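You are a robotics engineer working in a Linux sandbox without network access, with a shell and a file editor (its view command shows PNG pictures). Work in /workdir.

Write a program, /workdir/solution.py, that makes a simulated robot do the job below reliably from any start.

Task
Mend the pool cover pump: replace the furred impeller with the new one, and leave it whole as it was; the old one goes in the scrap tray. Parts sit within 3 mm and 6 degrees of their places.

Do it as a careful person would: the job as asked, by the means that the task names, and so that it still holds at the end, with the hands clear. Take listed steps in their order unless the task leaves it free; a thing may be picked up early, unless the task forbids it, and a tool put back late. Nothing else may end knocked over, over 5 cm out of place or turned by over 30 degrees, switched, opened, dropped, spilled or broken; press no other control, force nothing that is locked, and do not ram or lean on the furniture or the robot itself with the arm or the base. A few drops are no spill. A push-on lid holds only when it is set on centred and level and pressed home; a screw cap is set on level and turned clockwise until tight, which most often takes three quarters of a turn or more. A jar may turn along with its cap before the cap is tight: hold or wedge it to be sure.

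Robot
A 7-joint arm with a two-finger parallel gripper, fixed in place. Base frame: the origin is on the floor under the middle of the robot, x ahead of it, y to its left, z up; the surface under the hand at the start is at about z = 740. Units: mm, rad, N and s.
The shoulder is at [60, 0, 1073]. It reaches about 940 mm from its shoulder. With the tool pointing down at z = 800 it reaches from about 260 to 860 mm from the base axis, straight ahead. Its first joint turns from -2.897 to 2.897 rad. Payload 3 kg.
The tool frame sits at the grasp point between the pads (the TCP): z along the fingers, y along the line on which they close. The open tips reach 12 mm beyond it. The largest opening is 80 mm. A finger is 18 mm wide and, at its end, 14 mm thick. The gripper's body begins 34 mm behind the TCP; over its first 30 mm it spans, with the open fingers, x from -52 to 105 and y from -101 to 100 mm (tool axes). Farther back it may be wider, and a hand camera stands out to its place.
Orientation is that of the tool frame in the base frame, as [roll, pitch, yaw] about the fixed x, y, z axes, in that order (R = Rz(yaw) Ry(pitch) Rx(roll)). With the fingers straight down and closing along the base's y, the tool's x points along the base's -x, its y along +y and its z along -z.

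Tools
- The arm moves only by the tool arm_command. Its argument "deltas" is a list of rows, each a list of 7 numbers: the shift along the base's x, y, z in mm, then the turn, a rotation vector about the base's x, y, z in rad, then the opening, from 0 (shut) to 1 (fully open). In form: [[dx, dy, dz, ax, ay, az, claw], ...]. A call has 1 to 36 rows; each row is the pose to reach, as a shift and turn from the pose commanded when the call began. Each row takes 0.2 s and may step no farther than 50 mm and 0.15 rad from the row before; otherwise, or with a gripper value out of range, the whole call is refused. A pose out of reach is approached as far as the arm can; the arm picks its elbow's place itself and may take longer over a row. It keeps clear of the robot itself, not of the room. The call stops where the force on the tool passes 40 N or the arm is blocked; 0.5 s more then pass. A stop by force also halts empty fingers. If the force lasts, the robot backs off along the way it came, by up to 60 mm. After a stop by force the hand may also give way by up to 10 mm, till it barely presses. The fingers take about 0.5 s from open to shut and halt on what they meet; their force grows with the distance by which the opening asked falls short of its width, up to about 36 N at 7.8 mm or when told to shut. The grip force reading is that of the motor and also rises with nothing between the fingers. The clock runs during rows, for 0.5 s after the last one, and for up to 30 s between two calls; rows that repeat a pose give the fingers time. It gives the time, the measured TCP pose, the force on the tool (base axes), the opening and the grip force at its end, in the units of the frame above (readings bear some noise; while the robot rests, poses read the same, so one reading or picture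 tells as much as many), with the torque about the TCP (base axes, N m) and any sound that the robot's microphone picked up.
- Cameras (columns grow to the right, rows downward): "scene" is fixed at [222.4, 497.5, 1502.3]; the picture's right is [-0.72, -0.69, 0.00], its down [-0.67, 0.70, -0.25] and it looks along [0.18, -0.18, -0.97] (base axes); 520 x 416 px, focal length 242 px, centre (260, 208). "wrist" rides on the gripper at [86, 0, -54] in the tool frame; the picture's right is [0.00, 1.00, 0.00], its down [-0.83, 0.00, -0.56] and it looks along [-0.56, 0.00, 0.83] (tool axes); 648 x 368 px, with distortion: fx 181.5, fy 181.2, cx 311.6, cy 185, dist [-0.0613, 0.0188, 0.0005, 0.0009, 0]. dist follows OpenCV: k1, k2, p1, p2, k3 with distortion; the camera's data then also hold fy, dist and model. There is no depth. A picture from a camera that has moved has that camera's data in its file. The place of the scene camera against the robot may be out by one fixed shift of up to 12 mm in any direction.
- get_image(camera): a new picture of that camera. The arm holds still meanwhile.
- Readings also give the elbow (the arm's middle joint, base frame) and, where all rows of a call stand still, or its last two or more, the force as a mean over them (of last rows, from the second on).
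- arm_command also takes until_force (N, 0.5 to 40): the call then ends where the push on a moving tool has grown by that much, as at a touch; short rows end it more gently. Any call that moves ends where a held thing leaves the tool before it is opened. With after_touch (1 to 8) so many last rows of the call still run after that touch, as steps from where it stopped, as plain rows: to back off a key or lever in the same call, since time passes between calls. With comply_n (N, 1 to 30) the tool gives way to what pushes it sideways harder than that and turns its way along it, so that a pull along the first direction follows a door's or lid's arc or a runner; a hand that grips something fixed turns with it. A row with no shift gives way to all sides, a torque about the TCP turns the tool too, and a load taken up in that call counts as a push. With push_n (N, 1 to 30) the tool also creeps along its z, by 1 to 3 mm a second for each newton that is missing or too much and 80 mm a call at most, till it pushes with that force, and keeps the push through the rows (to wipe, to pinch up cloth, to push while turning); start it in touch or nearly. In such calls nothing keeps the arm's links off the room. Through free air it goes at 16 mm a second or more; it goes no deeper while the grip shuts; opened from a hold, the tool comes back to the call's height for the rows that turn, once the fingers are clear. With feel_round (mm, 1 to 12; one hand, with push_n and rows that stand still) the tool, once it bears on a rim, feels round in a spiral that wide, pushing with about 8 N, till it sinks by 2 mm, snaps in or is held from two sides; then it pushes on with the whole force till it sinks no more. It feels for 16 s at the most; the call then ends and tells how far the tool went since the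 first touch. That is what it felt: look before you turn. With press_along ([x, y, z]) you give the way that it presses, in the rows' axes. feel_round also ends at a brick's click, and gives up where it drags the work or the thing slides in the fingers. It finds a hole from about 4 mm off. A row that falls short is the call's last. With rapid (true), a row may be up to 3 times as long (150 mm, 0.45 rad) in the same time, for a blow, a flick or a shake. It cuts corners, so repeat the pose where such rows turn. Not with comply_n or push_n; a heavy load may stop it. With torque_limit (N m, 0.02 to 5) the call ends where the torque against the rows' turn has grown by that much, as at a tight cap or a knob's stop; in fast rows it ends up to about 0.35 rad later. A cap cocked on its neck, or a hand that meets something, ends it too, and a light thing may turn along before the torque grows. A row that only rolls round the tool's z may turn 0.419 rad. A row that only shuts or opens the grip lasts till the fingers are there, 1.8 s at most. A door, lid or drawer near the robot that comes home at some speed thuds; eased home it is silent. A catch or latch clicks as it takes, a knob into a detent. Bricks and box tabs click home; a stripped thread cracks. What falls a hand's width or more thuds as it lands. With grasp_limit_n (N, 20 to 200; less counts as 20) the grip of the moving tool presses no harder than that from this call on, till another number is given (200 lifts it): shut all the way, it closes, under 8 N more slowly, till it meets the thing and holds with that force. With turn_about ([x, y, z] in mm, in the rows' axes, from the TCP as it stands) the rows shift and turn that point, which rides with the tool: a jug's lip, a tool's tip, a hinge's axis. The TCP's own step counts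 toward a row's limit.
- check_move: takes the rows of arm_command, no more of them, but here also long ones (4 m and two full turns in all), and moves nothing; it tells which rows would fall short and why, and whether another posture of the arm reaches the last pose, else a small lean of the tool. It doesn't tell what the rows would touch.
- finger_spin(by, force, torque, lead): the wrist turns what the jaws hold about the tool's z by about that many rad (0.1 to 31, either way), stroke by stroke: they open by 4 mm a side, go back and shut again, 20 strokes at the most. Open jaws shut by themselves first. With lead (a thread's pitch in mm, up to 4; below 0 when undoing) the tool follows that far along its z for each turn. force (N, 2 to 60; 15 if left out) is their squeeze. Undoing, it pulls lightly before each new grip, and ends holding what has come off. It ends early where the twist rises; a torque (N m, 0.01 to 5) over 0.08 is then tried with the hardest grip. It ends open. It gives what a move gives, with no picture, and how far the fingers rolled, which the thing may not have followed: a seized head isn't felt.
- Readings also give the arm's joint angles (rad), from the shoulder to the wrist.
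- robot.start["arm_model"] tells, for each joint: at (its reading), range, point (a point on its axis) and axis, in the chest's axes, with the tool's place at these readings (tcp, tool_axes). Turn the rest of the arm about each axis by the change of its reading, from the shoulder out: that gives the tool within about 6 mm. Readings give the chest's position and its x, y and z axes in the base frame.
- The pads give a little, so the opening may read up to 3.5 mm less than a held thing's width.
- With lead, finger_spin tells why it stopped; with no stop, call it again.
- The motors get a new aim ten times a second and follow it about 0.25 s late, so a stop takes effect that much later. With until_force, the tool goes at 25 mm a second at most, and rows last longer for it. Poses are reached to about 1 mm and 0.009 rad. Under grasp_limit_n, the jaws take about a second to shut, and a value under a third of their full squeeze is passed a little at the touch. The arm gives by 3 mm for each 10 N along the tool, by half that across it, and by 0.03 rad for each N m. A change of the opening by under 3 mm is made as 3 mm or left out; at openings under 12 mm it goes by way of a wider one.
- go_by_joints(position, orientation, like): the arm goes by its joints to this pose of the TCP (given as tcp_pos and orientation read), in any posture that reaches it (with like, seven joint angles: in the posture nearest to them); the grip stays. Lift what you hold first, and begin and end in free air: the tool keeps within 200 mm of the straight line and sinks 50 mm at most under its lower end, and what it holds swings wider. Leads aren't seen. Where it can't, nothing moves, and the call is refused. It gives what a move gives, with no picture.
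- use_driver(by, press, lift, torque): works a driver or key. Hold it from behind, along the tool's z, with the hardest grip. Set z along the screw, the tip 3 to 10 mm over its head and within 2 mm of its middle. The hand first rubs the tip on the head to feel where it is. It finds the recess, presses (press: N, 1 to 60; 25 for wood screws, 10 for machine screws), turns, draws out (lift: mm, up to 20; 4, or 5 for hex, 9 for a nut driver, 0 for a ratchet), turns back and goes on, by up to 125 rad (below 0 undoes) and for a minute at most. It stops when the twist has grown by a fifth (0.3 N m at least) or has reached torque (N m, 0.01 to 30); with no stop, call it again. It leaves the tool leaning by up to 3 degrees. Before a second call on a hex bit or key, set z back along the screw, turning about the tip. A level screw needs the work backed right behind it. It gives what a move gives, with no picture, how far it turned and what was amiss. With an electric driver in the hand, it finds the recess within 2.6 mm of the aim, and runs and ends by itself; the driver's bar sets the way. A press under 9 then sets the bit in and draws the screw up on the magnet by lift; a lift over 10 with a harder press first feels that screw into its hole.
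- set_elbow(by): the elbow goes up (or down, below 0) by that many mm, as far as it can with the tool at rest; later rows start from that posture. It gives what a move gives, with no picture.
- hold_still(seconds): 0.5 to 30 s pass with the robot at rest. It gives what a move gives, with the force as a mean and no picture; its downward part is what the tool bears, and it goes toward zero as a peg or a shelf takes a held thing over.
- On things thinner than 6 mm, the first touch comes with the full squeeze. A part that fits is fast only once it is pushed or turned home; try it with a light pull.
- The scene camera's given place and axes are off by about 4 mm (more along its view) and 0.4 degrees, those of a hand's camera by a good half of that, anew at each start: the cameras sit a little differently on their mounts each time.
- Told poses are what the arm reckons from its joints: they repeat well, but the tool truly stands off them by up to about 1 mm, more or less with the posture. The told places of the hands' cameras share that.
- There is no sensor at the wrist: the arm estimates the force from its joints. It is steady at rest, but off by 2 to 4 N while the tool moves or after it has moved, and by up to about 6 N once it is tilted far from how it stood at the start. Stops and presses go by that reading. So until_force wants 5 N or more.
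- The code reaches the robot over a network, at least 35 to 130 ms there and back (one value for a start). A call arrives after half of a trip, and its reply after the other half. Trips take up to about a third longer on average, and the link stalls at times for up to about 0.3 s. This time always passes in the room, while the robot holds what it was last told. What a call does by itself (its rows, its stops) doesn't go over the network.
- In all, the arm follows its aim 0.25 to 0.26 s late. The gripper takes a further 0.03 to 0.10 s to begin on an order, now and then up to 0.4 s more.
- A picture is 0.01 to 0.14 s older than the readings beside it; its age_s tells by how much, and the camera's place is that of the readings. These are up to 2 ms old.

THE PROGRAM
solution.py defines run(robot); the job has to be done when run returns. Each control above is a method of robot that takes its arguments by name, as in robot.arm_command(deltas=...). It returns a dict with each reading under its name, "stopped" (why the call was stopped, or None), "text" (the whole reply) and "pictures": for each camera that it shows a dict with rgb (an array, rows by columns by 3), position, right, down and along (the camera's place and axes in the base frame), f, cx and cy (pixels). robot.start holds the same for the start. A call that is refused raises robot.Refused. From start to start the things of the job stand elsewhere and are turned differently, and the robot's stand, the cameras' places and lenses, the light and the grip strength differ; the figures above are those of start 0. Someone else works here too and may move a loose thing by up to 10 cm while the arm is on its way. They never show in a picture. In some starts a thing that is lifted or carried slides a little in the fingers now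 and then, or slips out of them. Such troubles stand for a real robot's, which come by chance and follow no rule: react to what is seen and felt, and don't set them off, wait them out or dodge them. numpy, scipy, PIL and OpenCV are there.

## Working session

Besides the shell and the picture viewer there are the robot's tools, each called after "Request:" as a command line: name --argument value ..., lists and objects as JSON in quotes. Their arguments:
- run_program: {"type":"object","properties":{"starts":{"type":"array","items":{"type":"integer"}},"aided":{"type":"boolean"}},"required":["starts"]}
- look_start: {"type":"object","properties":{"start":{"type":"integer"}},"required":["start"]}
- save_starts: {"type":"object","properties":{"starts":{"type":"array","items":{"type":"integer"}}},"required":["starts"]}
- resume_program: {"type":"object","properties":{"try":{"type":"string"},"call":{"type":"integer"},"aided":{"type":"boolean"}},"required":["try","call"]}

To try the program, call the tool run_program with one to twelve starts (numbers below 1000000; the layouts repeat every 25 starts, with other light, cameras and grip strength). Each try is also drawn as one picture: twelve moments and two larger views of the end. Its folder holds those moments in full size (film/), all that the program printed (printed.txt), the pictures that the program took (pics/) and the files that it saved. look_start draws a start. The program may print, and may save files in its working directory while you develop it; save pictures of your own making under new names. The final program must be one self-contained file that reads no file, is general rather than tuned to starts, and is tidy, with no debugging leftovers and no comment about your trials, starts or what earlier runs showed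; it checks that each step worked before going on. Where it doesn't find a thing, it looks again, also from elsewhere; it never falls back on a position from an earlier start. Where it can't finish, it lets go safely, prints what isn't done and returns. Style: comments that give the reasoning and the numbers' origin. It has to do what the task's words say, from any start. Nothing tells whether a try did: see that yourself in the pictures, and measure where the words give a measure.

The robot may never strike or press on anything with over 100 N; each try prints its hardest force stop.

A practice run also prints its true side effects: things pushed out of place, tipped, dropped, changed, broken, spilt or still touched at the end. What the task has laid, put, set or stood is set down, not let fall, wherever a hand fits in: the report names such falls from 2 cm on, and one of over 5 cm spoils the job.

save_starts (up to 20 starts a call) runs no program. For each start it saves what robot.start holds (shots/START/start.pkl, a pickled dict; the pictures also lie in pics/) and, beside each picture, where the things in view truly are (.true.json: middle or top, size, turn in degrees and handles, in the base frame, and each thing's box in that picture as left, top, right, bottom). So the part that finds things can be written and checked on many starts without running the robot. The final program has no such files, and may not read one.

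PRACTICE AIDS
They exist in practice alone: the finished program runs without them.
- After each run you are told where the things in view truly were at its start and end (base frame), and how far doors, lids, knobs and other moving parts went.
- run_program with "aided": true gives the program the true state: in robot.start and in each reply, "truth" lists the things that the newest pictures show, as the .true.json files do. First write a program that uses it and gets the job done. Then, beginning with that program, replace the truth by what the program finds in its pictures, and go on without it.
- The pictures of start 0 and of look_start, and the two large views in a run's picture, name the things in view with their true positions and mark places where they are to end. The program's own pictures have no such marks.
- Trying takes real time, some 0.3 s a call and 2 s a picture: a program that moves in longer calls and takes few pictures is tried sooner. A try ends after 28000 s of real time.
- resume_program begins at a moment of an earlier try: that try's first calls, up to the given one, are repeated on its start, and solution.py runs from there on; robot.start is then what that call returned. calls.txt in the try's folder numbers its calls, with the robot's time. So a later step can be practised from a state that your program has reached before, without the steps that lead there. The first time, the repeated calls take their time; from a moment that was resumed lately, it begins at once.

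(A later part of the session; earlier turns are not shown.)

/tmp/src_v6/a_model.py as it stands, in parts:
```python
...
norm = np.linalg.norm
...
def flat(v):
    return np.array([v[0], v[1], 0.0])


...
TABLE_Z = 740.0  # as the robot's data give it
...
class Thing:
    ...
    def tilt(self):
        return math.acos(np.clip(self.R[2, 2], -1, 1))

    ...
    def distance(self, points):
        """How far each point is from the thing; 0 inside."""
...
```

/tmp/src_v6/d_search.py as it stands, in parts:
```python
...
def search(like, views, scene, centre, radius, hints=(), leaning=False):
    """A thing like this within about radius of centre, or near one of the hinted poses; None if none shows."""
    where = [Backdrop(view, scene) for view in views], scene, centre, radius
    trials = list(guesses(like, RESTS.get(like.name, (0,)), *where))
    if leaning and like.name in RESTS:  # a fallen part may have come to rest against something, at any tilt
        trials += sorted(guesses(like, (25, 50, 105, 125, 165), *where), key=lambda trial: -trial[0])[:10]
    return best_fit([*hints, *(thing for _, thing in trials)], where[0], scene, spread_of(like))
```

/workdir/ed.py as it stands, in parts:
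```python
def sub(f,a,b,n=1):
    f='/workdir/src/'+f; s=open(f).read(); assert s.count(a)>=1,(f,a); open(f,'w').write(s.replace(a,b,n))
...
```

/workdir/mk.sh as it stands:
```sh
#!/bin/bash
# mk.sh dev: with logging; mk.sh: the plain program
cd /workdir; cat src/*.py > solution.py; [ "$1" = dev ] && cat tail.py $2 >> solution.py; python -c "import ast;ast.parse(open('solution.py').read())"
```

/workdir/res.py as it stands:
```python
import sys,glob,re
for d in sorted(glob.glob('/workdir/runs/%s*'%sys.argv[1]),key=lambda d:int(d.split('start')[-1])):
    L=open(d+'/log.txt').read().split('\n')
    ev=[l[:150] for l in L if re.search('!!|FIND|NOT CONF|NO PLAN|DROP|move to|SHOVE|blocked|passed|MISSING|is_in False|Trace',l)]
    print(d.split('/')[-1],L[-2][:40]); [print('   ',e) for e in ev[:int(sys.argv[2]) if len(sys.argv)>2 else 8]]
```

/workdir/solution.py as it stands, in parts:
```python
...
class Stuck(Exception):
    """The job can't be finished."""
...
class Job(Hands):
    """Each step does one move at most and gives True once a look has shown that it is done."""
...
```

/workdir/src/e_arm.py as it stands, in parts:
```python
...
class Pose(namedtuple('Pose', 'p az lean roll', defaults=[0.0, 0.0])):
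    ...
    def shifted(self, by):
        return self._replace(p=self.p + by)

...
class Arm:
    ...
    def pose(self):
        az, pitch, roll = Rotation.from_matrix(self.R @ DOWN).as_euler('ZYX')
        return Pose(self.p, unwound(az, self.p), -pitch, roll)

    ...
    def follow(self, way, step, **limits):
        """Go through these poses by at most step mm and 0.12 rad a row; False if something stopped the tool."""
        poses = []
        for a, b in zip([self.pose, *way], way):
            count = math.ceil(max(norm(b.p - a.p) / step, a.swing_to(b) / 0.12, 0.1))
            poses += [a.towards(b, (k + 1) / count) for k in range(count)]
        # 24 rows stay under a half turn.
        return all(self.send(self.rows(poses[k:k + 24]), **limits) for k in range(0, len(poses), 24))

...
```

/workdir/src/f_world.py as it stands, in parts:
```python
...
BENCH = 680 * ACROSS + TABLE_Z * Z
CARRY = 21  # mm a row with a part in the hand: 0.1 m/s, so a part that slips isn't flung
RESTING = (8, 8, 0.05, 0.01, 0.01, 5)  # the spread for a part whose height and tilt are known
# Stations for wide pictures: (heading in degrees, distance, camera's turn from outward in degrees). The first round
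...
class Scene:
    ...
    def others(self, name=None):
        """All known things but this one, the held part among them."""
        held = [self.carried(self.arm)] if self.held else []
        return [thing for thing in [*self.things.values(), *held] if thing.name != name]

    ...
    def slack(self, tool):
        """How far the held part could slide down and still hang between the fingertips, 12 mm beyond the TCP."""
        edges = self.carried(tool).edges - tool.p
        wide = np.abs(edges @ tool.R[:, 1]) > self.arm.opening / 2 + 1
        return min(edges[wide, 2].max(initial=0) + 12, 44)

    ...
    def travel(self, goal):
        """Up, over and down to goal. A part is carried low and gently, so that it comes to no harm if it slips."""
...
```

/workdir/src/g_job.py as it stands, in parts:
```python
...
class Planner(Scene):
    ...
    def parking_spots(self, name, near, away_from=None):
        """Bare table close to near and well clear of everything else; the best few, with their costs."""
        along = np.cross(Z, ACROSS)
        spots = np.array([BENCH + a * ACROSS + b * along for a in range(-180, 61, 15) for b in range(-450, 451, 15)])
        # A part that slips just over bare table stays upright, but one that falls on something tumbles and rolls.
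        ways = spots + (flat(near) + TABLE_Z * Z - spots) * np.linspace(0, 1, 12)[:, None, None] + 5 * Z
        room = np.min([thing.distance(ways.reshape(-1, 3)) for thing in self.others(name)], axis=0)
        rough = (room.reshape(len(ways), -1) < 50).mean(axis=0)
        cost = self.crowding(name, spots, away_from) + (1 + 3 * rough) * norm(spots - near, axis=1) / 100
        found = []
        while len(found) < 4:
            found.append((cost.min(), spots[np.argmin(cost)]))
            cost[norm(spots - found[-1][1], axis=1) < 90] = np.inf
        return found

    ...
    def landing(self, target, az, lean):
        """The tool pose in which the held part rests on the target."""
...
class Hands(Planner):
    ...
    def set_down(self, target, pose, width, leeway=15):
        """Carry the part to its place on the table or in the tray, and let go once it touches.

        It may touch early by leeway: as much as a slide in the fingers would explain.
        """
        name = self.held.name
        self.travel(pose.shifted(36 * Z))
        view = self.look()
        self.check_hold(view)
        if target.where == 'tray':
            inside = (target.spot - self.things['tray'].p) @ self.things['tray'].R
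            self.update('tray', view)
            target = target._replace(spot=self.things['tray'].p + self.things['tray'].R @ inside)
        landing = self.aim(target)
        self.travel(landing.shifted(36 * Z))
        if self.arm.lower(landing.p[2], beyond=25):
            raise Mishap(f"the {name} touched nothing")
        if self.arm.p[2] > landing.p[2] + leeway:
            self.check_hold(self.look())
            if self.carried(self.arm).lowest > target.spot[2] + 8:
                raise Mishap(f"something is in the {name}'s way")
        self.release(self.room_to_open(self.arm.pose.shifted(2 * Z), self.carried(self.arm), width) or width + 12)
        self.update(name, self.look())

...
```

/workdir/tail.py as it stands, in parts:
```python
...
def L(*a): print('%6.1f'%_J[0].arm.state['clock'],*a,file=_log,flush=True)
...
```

View /workdir/runs/038_start22/film.png

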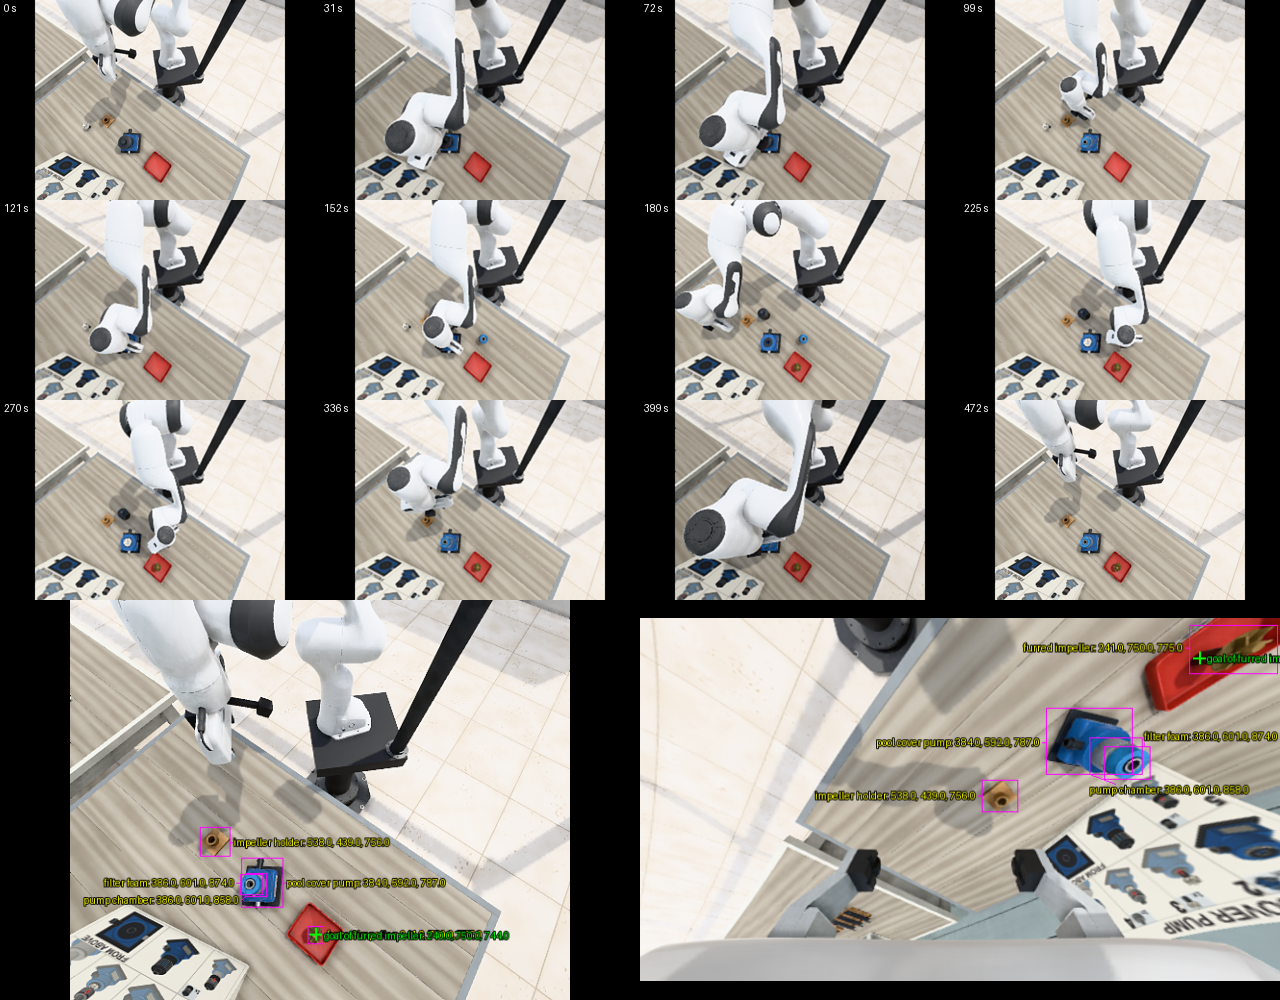

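```bash
cd /workdir; cat > slips.py <<'EOF'
import glob,re,sys
for d in sorted(glob.glob('runs/*')):
    try: L=open(d+'/log.txt').read().split('\n')
    except: continue
    for i,l in enumerate(L):
        if 'left the tool' in l and '#' in l and '!!' not in l and not any('DROP' in x for x in L[max(0,i-1):i+2]):
            pk=[x for x in L[:i] if 'picked' in x][-1]; name=re.search(r'picked (.*?) \[',pk).group(1)
            pl=[x for x in L[:i] if ' plan ' in x][-1]; to=re.search(r'-> (\w+)',pl)
            z=float(re.search(r' z ([\d.]+)',l).group(1)); row=re.search(r'row (\d+)',l).group(1)
            nx=[x for x in L[i:] if ('keep '+name) in x or "can't find" in x][:1]
            o=nx and (re.search(r'p\[(.*?)\] tilt(\d+)',nx[0]) or 'LOST')
            print(d[5:],name,to and to.group(1),'row',row,'z',z,o if not o or o=='LOST' else (o.group(1),o.group(2)))
EOF
python slips.py; grep -h "DROP" runs/*/log.txt | grep -c "off pump"
```

```text
016_start6 cage pump row 4 z 969.4 ('381.8 520.7 809.7', '142')
017_start14 new impeller pump row 4 z 868.7 ('392.9 441.5 748.6', '73')
017_start14 new impeller table row 1 z 809.9 ('338.1 388.9 748.4', '74')
017_start9 chamber table row 5 z 902.3 LOST
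019_start19 cage table row 1 z 823.9 []
019_start22 chamber table row 6 z 907.4 ('310.8 582.5 769.9', '95')
021_start22 chamber pump row 6 z 826.6 ('249.3 588.1 740.3', '1')
022_start16 cage table row 4 z 980.6 ('321.6 603.1 828.4', '0')
022_start20 new impeller pump row 7 z 803.9 ('637.7 414.5 749.1', '74')
022_start9 chamber table row 5 z 906.9 ('313.  758.3 800.9', '179')
023_start27 cage pump row 12 z 913.3 ('448.8 537.7 772.2', '91')
026_start238 old impeller tray row 4 z 905.2 ('647.4 510.5 795.4', '2')
026_start238 cage pump row 4 z 841.0 ('490.3 385.5 739.5', '0')
032_start52 cage table row 24 z 858.2 ('419.3 426.8 739.7', '0')
032_start52 cage pump row 8 z 840.9 ('433.  477.4 739.6', '0')
032_start53 cage pump row 8 z 866.6 ('691.   -9.3 773.2', '92')
032_start54 new impeller table row 22 z 801.1 ('541.3 388.1 749.4', '73')
032_start58 new impeller pump row 9 z 803.4 ('691.1 459.7 748.6', '73')
032_start58 new impeller table row 13 z 793.7 ('697.5 281.  748.8', '74')
032_start58 chamber pump row 8 z 859.5 ('410.4 505.2 740.7', '1')
034_start16 cage table row 4 z 981.7 ('321.4 603.  828.6', '0')
035_start13 cage table row 17 z 873.6 ('535.9 227.9 810.2', '141')
035_start13 bare chamber table row 6 z 792.5 ('826.9 131.4 767.5', '88')
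035_start16 cage table row 4 z 981.3 ('319.6 602.1 828.3', '0')
035_start19 chamber pump row 11 z 961.1 []
035_start7 chamber pump row 9 z 836.5 []
036_start2 chamber table row 3 z 789.4 []
036_start2 bare chamber pump row 2 z 756.6 []
037_start0 bare chamber pump row 3 z 757.4 []
037_start13 bare chamber pump row 2 z 755.7 []
037_start16 foam table row 23 z 807.8 ('390.7 376.6 738.5', '2')
037_start16 old impeller tray row 3 z 906.4 ('322.1 607.4 795.5', '4')
037_start16 old impeller table row 3 z 757.5 ('204.  782.8 744.5', '1')
037_start16 bare chamber pump row 3 z 756.8 []
037_start16 foam pump row 4 z 895.3 ('323.5 604.5 858.4', '1')
037_start7 bare chamber pump row 3 z 757.6 []
038_start22 cage pump row 8 z 902.1 LOST
48
```

```bash
cd /workdir; grep "DROP" runs/*/log.txt | grep "off pump" | grep -E "cage|chamber" | sed -e 's#runs/##; s#/log.txt##; s/array//; s/  */ /g' | cut -c1-170; grep -B6 -A3 "left the tool" runs/032_start53/log.txt | cut -c1-160; grep -B6 -A2 "left the tool" runs/017_start9/log.txt | cut -c1-160
```

```text
019_start16: 81.8 DROP cage off pump [ 188.4 -207.9 40.9] vel [ 54.1 -62.8 -49.5] tilt 0 -> (([ 159.4, -266. , 33.4]), 90, 'went 65')
019_start17: 104.6 DROP chamber off pump [ -39.7 -211. 35.9] vel [-17.1 -87.4 0. ] tilt 0 -> (([ -47.6, -117.7, 27.5]), 90, 'went 94')
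019_start17: 422.9 DROP chamber off pump [ -64.4 -141.2 28.5] vel [ 0. 0. 10.] tilt 86 -> (([ -84.6, -163.9, 27.7]), 90, 'went 30')
019_start17: 615.5 DROP chamber off pump [ -63.7 -141.9 32.6] vel [ 0. 0. 10.] tilt 86 -> (([ -81.6, -161.9, 27.7]), 90, 'went 27')
019_start17: 708.6 DROP chamber off pump [ -65.7 -142.4 26.1] vel [ 0. 0. 20.] tilt 86 -> (([ -86.6, -163.9, 27.7]), 90, 'went 30')
019_start19: 77.1 DROP cage off pump [-15. -52.8 165.5] vel [-24.7 -88.7 0. ] tilt 0 -> (([-124. , -225.3, 42.6]), 0, 'went 204')
019_start21: 102.6 DROP chamber off pump [-110.9 2.7 66.4] vel [-39.5 1.1 -87.5] tilt 0 -> (([-104.7, 2.9, 30.2]), 0, 'went 6')
019_start22: 569.6 DROP chamber off pump [-185.7 -15.8 26.6] vel [ 0. 0. 20.] tilt 85 -> (([-190.9, -44. , 28. ]), 90, 'went 29')
019_start22: 595.9 DROP chamber off pump [-185.4 -15.8 29.2] vel [ 0. 0. 10.] tilt 86 -> (([-191.9, -42. , 28. ]), 90, 'went 27')
019_start23: 118.4 DROP chamber off pump [ 61.9 -258.7 51.1] vel [ 19.9 -81.1 0. ] tilt 1 -> (([ 93.1, -253.4, 40.3]), 0, 'went 32')
019_start23: 269.9 DROP cage off pump [ 117.2 -162.5 28.8] vel [-49. 68.2 0. ] tilt 1 -> (([ -344. , -1022.2, -701.1]), 141, 'went 976')
020_start16: 100.9 DROP chamber off pump [-0.2 0.2 96. ] vel [ 0. 0. 10.] tilt 0 -> (([ 0.6, 1.1, 119.4]), 0, 'went 1')
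020_start16: 132.9 DROP chamber off pump [ 38. -30.6 131.5] vel [ 66.5 -52. 0. ] tilt 0 -> (([ 95.3, -123.9, 28.2]), 90, 'went 110')
020_start19: 105.0 DROP chamber off pump [-99.4 -25.4 96.4] vel [-82. -20.9 -50. ] tilt 0 -> (([-127. , -71.7, 28.4]), 90, 'went 54')
020_start21: 103.8 DROP chamber off pump [ 26.1 -108.5 61.1] vel [ 6. -25.8 -66.7] tilt 0 -> (([ -47.6, -142.9, 28.2]), 90, 'went 81')
020_start21: 278.7 DROP chamber off pump [-0.1 -0.4 89.1] vel [0. 0. 9.7] tilt 0 -> (([ 0.6, 0.9, 118.1]), 0, 'went 1')
020_start21: 301.8 DROP cage off pump [-84. 30.3 140.7] vel [26.2 -9.6 91.7] tilt 0 -> (([ 62.1, 151.7, 33.1]), 90, 'went 190')
020_start23: 86.1 DROP cage off pump [-75. -44.4 155.4] vel [-74.5 -45.1 -50. ] tilt 0 -> (([-217.8, -176.1, 33.4]), 90, 'went 194')
021_start16: 101.3 DROP chamber off pump [ 0.1 0. 92. ] vel [ 0. 0. 10.] tilt 0 -> (([ 0.3, 1. , 119.4]), 0, 'went 1')
021_start16: 299.9 DROP cage off pump [-105.5 31.5 77.5] vel [26.6 -7.9 66.7] tilt 0 -> (([125.3, 151.1, 33.4]), 90, 'went 260')
021_start21: 106.4 DROP chamber off pump [ 22.2 -93.1 101.3] vel [ 9. -38.8 -37.5] tilt 0 -> (([ 17.2, -89.2, 36.1]), 15, 'went 6')
021_start23: 87.0 DROP cage off pump [-60.3 -34.9 161.7] vel [-74.9 -45.3 -25. ] tilt 0 -> (([-239. , -121. , 33.5]), 90, 'went 198')
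021_start23: 149.0 DROP chamber off pump [ 15.2 -27.8 130.9] vel [ 41.7 -72.2 0. ] tilt 0 -> (([ 165.1, -161.3, 28.3]), 90, 'went 201')
021_start23: 299.5 DROP chamber off pump [ 156.4 -275.1 44.2] vel [-32.5 57.3 75. ] tilt 0 -> (([ 160.8, -283.4, 30. ]), 0, 'went 9')
021_start23: 343.9 DROP chamber off pump [ 135.7 -240.8 49.7] vel [-29.5 52.3 0. ] tilt 0 -> (([ 140.8, -243.4, 43. ]), 12, 'went 6')
022_start12: 370.9 DROP cage off pump [ -8.8 -302.2 18.3] vel [ 0. 0. 25.] tilt 0 -> (([ -7.7, -302.2, 41.7]), 0, 'went 1')
022_start14: 258.0 DROP chamber off pump [ 67.9 -153.6 48.8] vel [-34. 76.6 0. ] tilt 0 -> (([ 64.3, -150.7, 30.5]), 0, 'went 5')
022_start16: 122.4 DROP cage off pump [ 0.5 0.9 94. ] vel [ 0. 0. 10.] tilt 0 -> (([ 0.7, 1.4, 131.4]), 0, 'went 1')
022_start16: 156.7 DROP cage off pump [-13.2 4.4 165.8] vel [-68.1 20.5 0. ] tilt 0 -> (([ 1.7, 0.4, 132.4]), 0, 'went 15')
022_start16: 202.1 DROP cage off pump [-90.4 27.9 121.1] vel [-22.8 6.8 -83.3] tilt 0 -> (([-351.6, -2.1, 33.4]), 90, 'went 263')
022_start16: 352.2 DROP chamber off pump [-190.6 57.2 14.4] vel [ 0. 0. 10.] tilt 0 -> (([-191.6, 59.8, 30.4]), 0, 'went 3')
022_start18: 289.4 DROP chamber off pump [ -70.7 -109.5 23.7] vel [50.9 78.5 25. ] tilt 0 -> (([ -87.6, -129.4, 29.7]), 0, 'went 26')
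022_start20: 113.1 DROP chamber off pump [-120.1 4.1 60.8] vel [-42.5 1.2 -87.5] tilt 0 -> (([-113.2, 3.7, 30.2]), 0, 'went 7')
022_start20: 365.9 DROP chamber off pump [-97.1 4.6 84.8] vel [ 28.7 -1.3 100. ] tilt 0 -> (([-104.4, 6. , 36.2]), 13, 'went 7')
022_start20: 456.3 DROP cage off pump [-75. -76.4 59.2] vel [11.1 11.3 87.5] tilt 0 -> (([-1031.1, -255.8, -707. ]), 90, 'went 973')
022_start24: 298.8 DROP chamber off pump [ 51. -81.9 102.6] vel [-14.1 22.8 66.7] tilt 0 -> (([ 45.7, -88.8, 34.5]), 13, 'went 9')
022_start9: 88.2 DROP cage off pump [-97.8 11.3 88.8] vel [-19.6 2.2 -81.2] tilt 0 -> (([-113.2, 20.7, 41.8]), 0, 'went 18')
022_start9: 138.5 DROP chamber off pump [ -1.4 0.3 116.3] vel [ 0. 0. 72.5] tilt 0 -> (([ 0.6, -1.8, 118.7]), 0, 'went 3')
 233.1 HANDLE #121 cage pump 
 233.1  plan cage [618.9 407.2 822.5] az0 l10 w 21 43 -> pump 0 [550.4 597.1 911.8] az0 l10
 238.2  v30 keep cage p[618.3 407.2 740.5] tilt0 yaw-47 ERR[ 0.5 -0.9  1. ] true tilt 0 yaw -48.0
 238.2  plan cage [618.9 407.2 822.5] az0 l10 w 21 43 -> pump 0 [550.4 597.1 911.8] az0 l10
 244.1  v31 keep cage p[618.6 407.5 740.3] tilt1 yaw-47 ERR[ 0.7 -1.   0.8] true tilt 0 yaw -48.0
 246.4  picked cage [14.9  1.1 80.8] gap 20.7
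 248.4    #133 stopped in row 8: the held thing left the tool [] z 866.6 F [-0.7, -0.6, -1.4] gap 0.0
 250.4 !! #133 travel Mishap('the fingers are empty')
 257.2 FIND cage
 291.3  v36 keep cage p[691.   -9.3 773.2] tilt92 yaw-167 ERR[ 1.6 -0.7 -1. ] true tilt 90 yaw -77.0
  80.8  v12 keep pump p[387.2 642.  740.3] tilt0 yaw-12 ERR[-0.9  2.1  0.8] true tilt 0 yaw -12.0
  80.8  v12 keep chamber p[386.9 642.3 828.2] tilt0 yaw-12 ERR[-1.1  2.3  0.2] true tilt 0 yaw -12.0
  80.8  plan chamber [386.9 642.3 860.2] az-0 l10 w 57 79 -> table 0.0 [287.1 445.5 772. ] az-0 l10
  86.5  v13 keep chamber p[387.2 642.  828.3] tilt0 yaw-12 ERR[-0.8  2.   0.3] true tilt 0 yaw -12.0
  86.5    #47  ['heard: pop'] z 860.2 F [2.3, -0.5, 0.8] gap 57.5
  88.3  picked chamber [ 5.6  0.4 31.4] gap 57.5
  91.5    #50 stopped in row 5: the held thing left the tool; the commanded pose is now the measured one [] z 902.3 F [0.3, -0.4, 0.8] gap 0.0
  92.9 !! #50 travel Mishap("the arm didn't get there (stopped in row 5: the held thing left the tool; the commanded pose is now the measured one)")
  92.9    #51  ['heard: thud'] z 902.4 F [0.4, -0.6, 0.7] gap 0.0
 100.3 FIND chamber
```

```bash
cd /workdir; cp -r src /tmp/src_v7; cat > /tmp/e5.py <<'EOF'
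from ed import *
sub('e_arm.py','''        """Go through these poses by at most step mm and 0.12 rad a row; False if something stopped the tool."""''',
'''        """Go through these poses by at most step mm (one number or x, y, z) and 0.12 rad a row; False if stopped."""''')
sub('e_arm.py','norm(b.p - a.p) / step,','norm((b.p - a.p) / step),')
sub('f_world.py','''CARRY = 21  # mm a row with a part in the hand: 0.1 m/s, so a part that slips isn't flung
''','''CARRY = (21, 21, 42)  # mm a row with a part in the hand: 0.1 m/s over the bench, so one that slips isn't flung
''')
f='g_job.py'
sub(f,'''        ways = spots + (flat(near) + TABLE_Z * Z - spots) * np.linspace(0, 1, 12)[:, None, None] + 5 * Z
        room = np.min([thing.distance(ways.reshape(-1, 3)) for thing in self.others(name)], axis=0)
''','''        ways = spots + (flat(near) + TABLE_Z * Z - spots) * np.linspace(0, 1, 12)[:, None, None]
        room = np.min([thing.distance(ways.reshape(-1, 3) + up * Z)
                       for thing in self.others(name) for up in (5, 68)], axis=0)  # the pump's outlet is 68 mm up
''')
sub(f,'''        name = self.held.name
        self.travel(pose.shifted(36 * Z))
''','''        name, above = self.held.name, (self.slack(pose) + 4) * Z
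        self.travel(pose.shifted(above))
''')
sub(f,'''        self.travel(landing.shifted(36 * Z))
''','''        self.travel(landing.shifted(above))
''')
EOF
python /tmp/e5.py; grep -n "CARRY" src/*.py; sed -n '/def travel/,/def survey/p' src/f_world.py
```

```text
src/f_world.py:9:CARRY = (21, 21, 42)  # mm a row with a part in the hand: 0.1 m/s over the bench, so one that slips isn't flung
src/f_world.py:96:        self.arm.move(*(pose.at_height(z) for pose, z in zip(way, heights)), goal, step=CARRY if self.held else 40)
    def travel(self, goal):
        """Up, over and down to goal. A part is carried low and gently, so that it comes to no harm if it slips."""
        start = self.arm.pose
        # The empty hand passes over the height of any loose part (85 mm): one may stand where I haven't seen it.
        floor = TABLE_Z + (80 if extent(start, goal) > 60 and not self.held else 0)
        slide = self.slack(start) if self.held and extent(start, goal) > 20 else 0
        way = [start]
        for a, b in legs(start, goal):
            way += [a.towards(b, share) for share in np.linspace(0, 1, 1 + math.ceil(extent(a, b) / 20))[1:]]
        way = [pose.at_height(min(start.p[2], goal.p[2])) for pose in way]
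        heights = np.array([self.safe_height(pose, floor, slide) for pose in way])
        # Be up one step before an obstacle, stay up till one step after it, and don't dip between two.
        heights = np.max([heights, np.r_[heights[1:], goal.p[2]], np.r_[start.p[2], heights[:-1]]], axis=0)
        heights = np.minimum(np.maximum.accumulate(heights), np.maximum.accumulate(heights[::-1])[::-1])
        if not self.held:
            heights = np.maximum(heights, np.linspace(start.p[2], goal.p[2], len(way)))
        self.arm.move(*(pose.at_height(z) for pose, z in zip(way, heights)), goal, step=CARRY if self.held else 40)

    def survey(self, stations):
```

```bash
cd /workdir; ./mk.sh dev; awk 'length>120' src/*.py
```

```text
(no output)
```

Request:
run_program --starts '[60,61,62,63,64,65,66,67,68,69,70,71]' --aided true

```text
start 60: the program ran to its end; ended at 312 s after 162 calls; force stops 0; side effects: none; picture: runs/039_start60/film.png
truly, at the start (base frame, mm): pool cover pump middle [542.0, 604.0, 787.0], turned -105.0 degrees; new impeller middle [627.0, 436.0, 770.0], turned 59.0 degrees; filter foam middle [544.0, 613.0, 874.0], turned -105.0 degrees; strainer cage middle [544.0, 613.0, 871.0], turned -105.0 degrees; scrap top [417.0, 785.0, 744.0], turned -45.0 degrees
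truly, at the end (base frame, mm): pool cover pump middle [540.0, 604.0, 787.0], turned -104.0 degrees; filter foam middle [543.0, 612.0, 874.0], turned -104.0 degrees; strainer cage middle [543.0, 612.0, 871.0], turned -103.0 degrees; furred impeller middle [406.0, 774.0, 775.0], turned 171.0 degrees; scrap top [417.0, 785.0, 744.0], turned -45.0 degrees
The pump is mended.

start 61: the program ran to its end; ended at 318 s after 160 calls; force stops 0; side effects: none; picture: runs/039_start61/film.png
truly, at the start (base frame, mm): pool cover pump middle [469.0, 489.0, 787.0], turned -35.0 degrees; new impeller middle [623.0, 324.0, 770.0], turned -55.0 degrees; filter foam middle [461.0, 494.0, 874.0], turned -35.0 degrees; pump chamber middle [461.0, 495.0, 858.0], turned -35.0 degrees; strainer cage middle [461.0, 495.0, 871.0], turned -35.0 degrees; scrap top [346.0, 785.0, 744.0], turned -45.0 degrees
truly, at the end (base frame, mm): pool cover pump middle [469.0, 489.0, 787.0], turned -35.0 degrees; filter foam middle [460.0, 495.0, 874.0], turned -38.0 degrees; pump chamber middle [461.0, 494.0, 858.0], turned -35.0 degrees; strainer cage middle [461.0, 494.0, 871.0], turned -63.0 degrees; furred impeller middle [347.0, 783.0, 775.0], turned -20.0 degrees; scrap top [346.0, 785.0, 744.0], turned -45.0 degrees
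the part has slipped out; trying again
The pump is mended.

start 62: the program ran to its end; ended at 297 s after 153 calls; force stops 0; side effects: none; picture: runs/039_start62/film.png
truly, at the start (base frame, mm): pool cover pump middle [676.0, 437.0, 787.0], turned -123.0 degrees; new impeller middle [590.0, 352.0, 770.0], turned -159.0 degrees; filter foam middle [681.0, 445.0, 874.0], turned -123.0 degrees; strainer cage middle [681.0, 445.0, 871.0], turned -123.0 degrees; scrap top [452.0, 537.0, 744.0], turned -45.0 degrees
truly, at the end (base frame, mm): pool cover pump middle [676.0, 437.0, 787.0], turned -123.0 degrees; filter foam middle [681.0, 446.0, 874.0], turned -125.0 degrees; strainer cage middle [681.0, 445.0, 871.0], turned -122.0 degrees; furred impeller middle [453.0, 538.0, 775.0], turned -96.0 degrees; scrap top [452.0, 537.0, 744.0], turned -45.0 degrees
The pump is mended.

start 63: the program ran to its end; ended at 306 s after 163 calls; force stops 0; side effects: none; picture: runs/039_start63/film.png
truly, at the start (base frame, mm): pool cover pump middle [645.0, 503.0, 787.0], turned -114.0 degrees; new impeller middle [615.0, 253.0, 780.0], turned 138.0 degrees; filter foam middle [648.0, 511.0, 874.0], turned -114.0 degrees; strainer cage middle [648.0, 511.0, 871.0], turned -114.0 degrees; scrap top [453.0, 537.0, 744.0], turned -45.0 degrees; impeller holder middle [610.0, 282.0, 756.0], turned -41.0 degrees
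truly, at the end (base frame, mm): pool cover pump middle [644.0, 503.0, 787.0], turned -114.0 degrees; filter foam middle [647.0, 510.0, 874.0], turned -116.0 degrees; strainer cage middle [648.0, 511.0, 871.0], turned -113.0 degrees; furred impeller middle [452.0, 538.0, 775.0], turned -95.0 degrees; scrap top [453.0, 537.0, 744.0], turned -45.0 degrees; impeller holder middle [610.0, 282.0, 756.0], turned -41.0 degrees
The pump is mended.

start 64: the program ran to its end; ended at 308 s after 158 calls; force stops 0; side effects: none; picture: runs/039_start64/film.png
truly, at the start (base frame, mm): pool cover pump middle [427.0, 607.0, 787.0], turned -96.0 degrees; new impeller middle [391.0, 397.0, 770.0], turned -161.0 degrees; filter foam middle [428.0, 616.0, 874.0], turned -96.0 degrees; strainer cage middle [428.0, 616.0, 871.0], turned -96.0 degrees; scrap top [276.0, 714.0, 744.0], turned -45.0 degrees
truly, at the end (base frame, mm): pool cover pump middle [428.0, 607.0, 787.0], turned -96.0 degrees; filter foam middle [428.0, 616.0, 874.0], turned -95.0 degrees; strainer cage middle [428.0, 616.0, 871.0], turned -94.0 degrees; furred impeller middle [277.0, 714.0, 775.0], turned -76.0 degrees; scrap top [276.0, 714.0, 744.0], turned -45.0 degrees
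The pump is mended.

start 65: the program ran to its end; ended at 293 s after 161 calls; force stops 0; side effects: none; picture: runs/039_start65/film.png
truly, at the start (base frame, mm): pool cover pump middle [411.0, 707.0, 787.0], turned -31.0 degrees; new impeller middle [390.0, 523.0, 770.0], turned -149.0 degrees; filter foam middle [403.0, 711.0, 874.0], turned -31.0 degrees; pump chamber middle [403.0, 711.0, 858.0], turned -31.0 degrees; strainer cage middle [403.0, 711.0, 871.0], turned -31.0 degrees; scrap top [205.0, 785.0, 744.0], turned -45.0 degrees; impeller holder middle [502.0, 474.0, 756.0], turned -45.0 degrees
truly, at the end (base frame, mm): pool cover pump middle [411.0, 707.0, 787.0], turned -31.0 degrees; filter foam middle [403.0, 712.0, 874.0], turned -26.0 degrees; pump chamber middle [403.0, 712.0, 858.0], turned -26.0 degrees; strainer cage middle [403.0, 712.0, 871.0], turned -27.0 degrees; furred impeller middle [207.0, 783.0, 775.0], turned -10.0 degrees; scrap top [205.0, 785.0, 744.0], turned -45.0 degrees; impeller holder middle [502.0, 474.0, 756.0], turned -45.0 degrees
The pump is mended.

start 66: the program ran to its end; ended at 300 s after 159 calls; force stops 0; side effects: none; picture: runs/039_start66/film.png
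truly, at the start (base frame, mm): pool cover pump middle [325.0, 596.0, 787.0], turned -72.0 degrees; new impeller middle [370.0, 453.0, 770.0], turned 89.0 degrees; strainer cage middle [322.0, 604.0, 871.0], turned -72.0 degrees; scrap top [205.0, 785.0, 744.0], turned -45.0 degrees; impeller holder middle [502.0, 474.0, 756.0], turned -45.0 degrees
truly, at the end (base frame, mm): pool cover pump middle [325.0, 596.0, 787.0], turned -72.0 degrees; strainer cage middle [322.0, 604.0, 871.0], turned -73.0 degrees; furred impeller middle [206.0, 783.0, 775.0], turned -71.0 degrees; scrap top [205.0, 785.0, 744.0], turned -45.0 degrees; impeller holder middle [502.0, 474.0, 756.0], turned -45.0 degrees
The pump is mended.

start 67: the program ran to its end; ended at 351 s after 206 calls; force stops 0; side effects: none; picture: runs/039_start67/film.png
truly, at the start (base frame, mm): pool cover pump middle [553.0, 596.0, 787.0], turned -30.0 degrees; new impeller middle [695.0, 438.0, 770.0], turned 37.0 degrees; filter foam middle [545.0, 601.0, 874.0], turned -30.0 degrees; strainer cage middle [545.0, 601.0, 871.0], turned -30.0 degrees; scrap top [346.0, 714.0, 744.0], turned -45.0 degrees
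truly, at the end (base frame, mm): pool cover pump middle [553.0, 596.0, 787.0], turned -30.0 degrees; filter foam middle [545.0, 600.0, 874.0], turned -31.0 degrees; strainer cage middle [545.0, 601.0, 871.0], turned -31.0 degrees; furred impeller middle [346.0, 714.0, 775.0], turned -22.0 degrees; scrap top [346.0, 714.0, 744.0], turned -45.0 degrees
the arm didn't get there (stopped in row 5: the held thing left the tool; the commanded pose is now the measured one); trying again
The pump is mended.

start 68: the program ran to its end; ended at 315 s after 165 calls; force stops 0; side effects: none; picture: runs/039_start68/film.png
truly, at the start (base frame, mm): pool cover pump middle [518.0, 611.0, 787.0], turned -76.0 degrees; new impeller middle [617.0, 524.0, 780.0], turned 109.0 degrees; filter foam middle [516.0, 619.0, 874.0], turned -76.0 degrees; strainer cage middle [516.0, 619.0, 871.0], turned -76.0 degrees; scrap top [346.0, 785.0, 744.0], turned -45.0 degrees
truly, at the end (base frame, mm): pool cover pump middle [518.0, 610.0, 787.0], turned -76.0 degrees; filter foam middle [516.0, 619.0, 874.0], turned -74.0 degrees; strainer cage middle [516.0, 619.0, 871.0], turned -141.0 degrees; furred impeller middle [336.0, 773.0, 775.0], turned -79.0 degrees; scrap top [346.0, 785.0, 744.0], turned -45.0 degrees
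the part has slipped out; trying again
The pump is mended.

start 69: the program ran to its end; ended at 301 s after 162 calls; force stops 0; side effects: none; picture: runs/039_start69/film.png
truly, at the start (base frame, mm): pool cover pump middle [457.0, 583.0, 787.0], turned -46.0 degrees; new impeller middle [617.0, 548.0, 770.0], turned -76.0 degrees; filter foam middle [451.0, 589.0, 874.0], turned -46.0 degrees; strainer cage middle [451.0, 590.0, 871.0], turned -46.0 degrees; scrap top [276.0, 714.0, 744.0], turned -45.0 degrees; impeller holder middle [573.0, 403.0, 756.0], turned -45.0 degrees; scrap tray middle [276.0, 714.0, 752.0], turned -45.0 degrees
truly, at the end (base frame, mm): pool cover pump middle [457.0, 583.0, 787.0], turned -47.0 degrees; filter foam middle [451.0, 590.0, 874.0], turned -45.0 degrees; strainer cage middle [451.0, 590.0, 871.0], turned -89.0 degrees; furred impeller middle [277.0, 714.0, 775.0], turned -16.0 degrees; scrap top [276.0, 714.0, 744.0], turned -45.0 degrees; impeller holder middle [573.0, 403.0, 756.0], turned -45.0 degrees; scrap tray middle [276.0, 714.0, 752.0], turned -45.0 degrees
the part has slipped out; trying again
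The pump is mended.

start 70: the program ran to its end; ended at 311 s after 159 calls; force stops 0; side effects: none; picture: runs/039_start70/film.png
truly, at the start (base frame, mm): pool cover pump middle [459.0, 660.0, 787.0], turned -40.0 degrees; new impeller middle [674.0, 399.0, 770.0], turned -108.0 degrees; filter foam middle [452.0, 666.0, 874.0], turned -40.0 degrees; strainer cage middle [452.0, 666.0, 871.0], turned -40.0 degrees; scrap top [382.0, 820.0, 744.0], turned -45.0 degrees
truly, at the end (base frame, mm): pool cover pump middle [459.0, 660.0, 787.0], turned -40.0 degrees; filter foam middle [451.0, 665.0, 874.0], turned -38.0 degrees; strainer cage middle [452.0, 666.0, 871.0], turned -39.0 degrees; furred impeller middle [370.0, 808.0, 775.0], turned -80.0 degrees; scrap top [382.0, 820.0, 744.0], turned -45.0 degrees
The pump is mended.

start 71: the program ran to its end; ended at 285 s after 155 calls; force stops 0; side effects: none; picture: runs/039_start71/film.png
truly, at the start (base frame, mm): pool cover pump middle [435.0, 548.0, 787.0], turned -14.0 degrees; new impeller middle [623.0, 528.0, 770.0], turned -31.0 degrees; filter foam middle [427.0, 551.0, 874.0], turned -14.0 degrees; strainer cage middle [427.0, 551.0, 871.0], turned -14.0 degrees; scrap top [311.0, 750.0, 744.0], turned -45.0 degrees
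truly, at the end (base frame, mm): pool cover pump middle [436.0, 549.0, 787.0], turned -14.0 degrees; filter foam middle [427.0, 550.0, 874.0], turned 1.0 degrees; strainer cage middle [427.0, 551.0, 871.0], turned -13.0 degrees; furred impeller middle [312.0, 750.0, 775.0], turned -18.0 degrees; scrap top [311.0, 750.0, 744.0], turned -45.0 degrees
The pump is mended.
```

```bash
cd /workdir; python res.py 039 8; python slips.py | grep ^039
```

```text
039_start60  312.2 END cpu 68 pics 36
039_start61  317.5 END cpu 76 pics 37
      90.5 !! #27 travel Mishap('the part has slipped out')
      99.0 FIND cage
039_start62  296.9 END cpu 68 pics 36
039_start63  306.1 END cpu 67 pics 36
039_start64  308.2 END cpu 64 pics 36
039_start65  292.6 END cpu 65 pics 36
039_start66  299.8 END cpu 68 pics 36
039_start67  350.7 END cpu 73 pics 46
     175.1    move to [544.1 600.7 911.5] az9 l10 ended [679.5 454.9 806.4] az-23 l10 [0.78, 0.965, -0.182, 1.339, 0.11, 0.688, 0.386] []
     175.1 !! #85 travel Mishap("the arm didn't get there (stopped in row 5: the held thing left the tool; the commanded pose is now the measured one)")
039_start68  314.8 END cpu 73 pics 38
      93.9 !! #30 travel Mishap('the part has slipped out')
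     102.1 FIND cage
039_start69  301.1 END cpu 71 pics 37
      91.5 !! #28 travel Mishap('the part has slipped out')
      99.8 FIND cage
039_start70  311.2 END cpu 67 pics 36
039_start71  285.2 END cpu 66 pics 36
039_start61 cage table row 17 z 840.4 ('341.6 607.7 738.7', '1')
039_start67 new impeller pump row 5 z 806.4 ('703.2 279.8 741.2', '1')
039_start68 cage table row 1 z 845.3 ('349.2 563.9 740. ', '0')
039_start69 cage table row 16 z 840.2 ('354.3 501.4 739.9', '0')
```

```bash
cd /workdir; for s in 61 68 69; do grep -B3 -A1 "left the" runs/039_start$s/log.txt | cut -c1-170; done; grep -A12 "left the" runs/039_start67/log.txt | cut -c1-170; cat /tmp/src_v7/*.py tail.py > solution.py; cat >> solution.py <<'EOF'
def _stop(self,name): raise Stuck('enough')
Job.scrap=_stop
EOF
```

```text
  82.7  v9 keep cage p[461.9 496.6 827. ] tilt0 yaw-35 ERR[ 1.   1.3 -1.5] true tilt 0 yaw -35.0
  84.5  picked cage [14.3 -0.2 81.6] gap 20.7
  84.5    #26  ['heard: pop'] z 923.8 F [-0.6, 0.7, -2.3] gap 20.7
  86.5    #27 stopped in row 17: the held thing left the tool [] z 840.4 F [-0.6, 0.9, -0.1] gap 0.0
  90.5 !! #27 travel Mishap('the part has slipped out')
  86.8  picked cage [14.1  0.3 80.7] gap 21.1
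  86.8    #27  ['heard: pop'] z 924.4 F [0.5, 1.2, -2.0] gap 21.1
  92.7  v10 hold [21.2  3.5 98.4] cage p[349.  564.  740.8] tilt0 yaw-67 ERR[-1.  -1.3  0.3] true tilt 0 yaw -62.0 gap 21.4
  92.7    #30 stopped in row 1: the held thing left the tool [] z 845.3 F [1.0, 2.5, -0.4] gap 0.0
  93.9 !! #30 travel Mishap('the part has slipped out')
  83.4  v9 keep cage p[448.4 590.8 828.4] tilt0 yaw-46 ERR[-2.3  0.7 -0.1] true tilt 0 yaw -46.0
  85.8  picked cage [14.   1.4 81.4] gap 21.0
  85.8    #27  ['heard: pop'] z 924.9 F [1.5, 0.1, -0.6] gap 21.0
  87.8    #28 stopped in row 16: the held thing left the tool [] z 840.2 F [1.1, -0.7, 0.1] gap 0.0
  91.5 !! #28 travel Mishap('the part has slipped out')
 173.3    #85 stopped in row 5: the held thing left the tool [] z 806.4 F [-2.0, 1.4, 3.5] gap 10.9
 175.1    move to [544.1 600.7 911.5] az9 l10 ended [679.5 454.9 806.4] az-23 l10 [0.78, 0.965, -0.182, 1.339, 0.11, 0.688, 0.386] []
 175.1 !! #85 travel Mishap("the arm didn't get there (stopped in row 5: the held thing left the tool; the commanded pose is now the measured one)")
 180.2  v22 hold [ 1.2  0.9 66.9] new impeller p[689.5 458.5 759.2] tilt0 yaw-17 ERR[-0.5  0.5 -0.3] true tilt 2 yaw 38.0 gap 10.9
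 184.7  v23 hold [ 1.   1.7 66.7] new impeller p[698.2 277.4 757.3] tilt10 yaw-7 ERR[-0.9  0.6  0.4] true tilt 10 yaw 49.0 gap 10.9
 187.6    #93 stopped in row 8: TOUCH [] z 806.3 F [-0.9, 1.6, 0.7] gap 10.9
 192.5  v24 keep new impeller p[703.2 279.8 741.2] tilt1 yaw-11 ERR[-1.2  0.3  0.7] true tilt 0 yaw 49.0
 192.5 HANDLE #96 new impeller pump 
 192.5  plan new impeller [703.5 279.6 785. ] az-5 l10 w 41 63 -> pump 0 [544.1 600.7 850.4] az9 l10
 194.8  v25 keep new impeller p[703.5 279.9 740.8] tilt1 yaw-11 ERR[-0.6  0.5  0.3] true tilt 0 yaw 49.0
 194.8  plan new impeller [703.9 279.6 785. ] az-5 l10 w 41 63 -> pump 0 [544.1 600.7 850.4] az9 l10
 200.7  v26 keep new impeller p[703.1 278.9 741.2] tilt0 yaw-10 ERR[-1.  -0.2  0.7] true tilt 0 yaw 49.0
 202.4  picked new impeller [ 7.5 -0.5 44.7] gap 41.1
 211.1  v27 hold [ 5.8  2.1 45.5] new impeller p[543.5 603.9 865.2] tilt0 yaw31 ERR[-0.3  1.8 -0.3] true tilt 1 yaw 91.0 gap 41.1
 213.0  v28 hold [ 6.7  0.9 44.6] new impeller p[544.  599.4 854.1] tilt0 yaw31 ERR[-0.   1.5 -0.4] true tilt 0 yaw 91.0 gap 41.1
```

Request:
run_program --starts '[61,68,69]' --aided true

```text
start 61: the program ran to its end; ended at 138 s after 55 calls; force stops 0; side effects: none; picture: runs/040_start61/film.png
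truly, at the start (base frame, mm): pool cover pump middle [469.0, 489.0, 787.0], turned -35.0 degrees; new impeller middle [623.0, 324.0, 770.0], turned -55.0 degrees; filter foam middle [461.0, 494.0, 874.0], turned -35.0 degrees; pump chamber middle [461.0, 495.0, 858.0], turned -35.0 degrees; strainer cage middle [461.0, 495.0, 871.0], turned -35.0 degrees; scrap top [346.0, 785.0, 744.0], turned -45.0 degrees
truly, at the end (base frame, mm): pool cover pump middle [469.0, 489.0, 787.0], turned -35.0 degrees; new impeller middle [623.0, 324.0, 770.0], turned -55.0 degrees; filter foam middle [395.0, 331.0, 785.0], turned -42.0 degrees; pump chamber middle [395.0, 332.0, 770.0], turned -42.0 degrees; strainer cage middle [332.0, 607.0, 782.0], turned -23.0 degrees; furred impeller middle [461.0, 494.0, 825.0], turned -35.0 degrees; scrap top [346.0, 785.0, 744.0], turned -45.0 degrees
Stopped: enough. Not done: put the old impeller in the tray; fit the new impeller; refit the chamber; refit its foam if that came off; refit the cage; see that the old impeller is still in the tray.

start 68: the program ran to its end; ended at 141 s after 59 calls; force stops 0; side effects: none; picture: runs/040_start68/film.png
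truly, at the start (base frame, mm): pool cover pump middle [518.0, 611.0, 787.0], turned -76.0 degrees; new impeller middle [617.0, 524.0, 780.0], turned 109.0 degrees; filter foam middle [516.0, 619.0, 874.0], turned -76.0 degrees; strainer cage middle [516.0, 619.0, 871.0], turned -76.0 degrees; scrap top [346.0, 785.0, 744.0], turned -45.0 degrees
truly, at the end (base frame, mm): pool cover pump middle [518.0, 611.0, 787.0], turned -76.0 degrees; new impeller middle [617.0, 524.0, 780.0], turned 109.0 degrees; filter foam middle [556.0, 323.0, 785.0], turned -97.0 degrees; pump chamber middle [556.0, 323.0, 770.0], turned -97.0 degrees; strainer cage middle [354.0, 568.0, 782.0], turned -57.0 degrees; furred impeller middle [516.0, 619.0, 825.0], turned -76.0 degrees; scrap top [346.0, 785.0, 744.0], turned -45.0 degrees
Stopped: enough. Not done: put the old impeller in the tray; fit the new impeller; refit the chamber; refit its foam if that came off; refit the cage; see that the old impeller is still in the tray.

start 69: the program ran to its end; ended at 152 s after 60 calls; force stops 0; side effects: none; picture: runs/040_start69/film.png
truly, at the start (base frame, mm): pool cover pump middle [457.0, 583.0, 787.0], turned -46.0 degrees; new impeller middle [617.0, 548.0, 770.0], turned -76.0 degrees; filter foam middle [451.0, 589.0, 874.0], turned -46.0 degrees; strainer cage middle [451.0, 590.0, 871.0], turned -46.0 degrees; scrap top [276.0, 714.0, 744.0], turned -45.0 degrees; impeller holder middle [573.0, 403.0, 756.0], turned -45.0 degrees; scrap tray middle [276.0, 714.0, 752.0], turned -45.0 degrees
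truly, at the end (base frame, mm): pool cover pump middle [457.0, 583.0, 787.0], turned -46.0 degrees; new impeller middle [617.0, 548.0, 770.0], turned -76.0 degrees; filter foam middle [440.0, 373.0, 785.0], turned -54.0 degrees; pump chamber middle [441.0, 372.0, 770.0], turned -54.0 degrees; strainer cage middle [319.0, 474.0, 773.0], turned -51.0 degrees; furred impeller middle [450.0, 590.0, 825.0], turned -46.0 degrees; scrap top [276.0, 714.0, 744.0], turned -45.0 degrees; impeller holder middle [573.0, 403.0, 756.0], turned -45.0 degrees; scrap tray middle [276.0, 714.0, 752.0], turned -45.0 degrees
the part has slipped out; trying again
Stopped: enough. Not done: put the old impeller in the tray; fit the new impeller; refit the chamber; refit its foam if that came off; refit the cage; see that the old impeller is still in the tray.
```

```bash
cd /workdir; python slips.py | grep ^040; ./mk.sh
```

```text
040_start69 cage table row 16 z 889.3 ('350.1 501.  772.3', '90')
```

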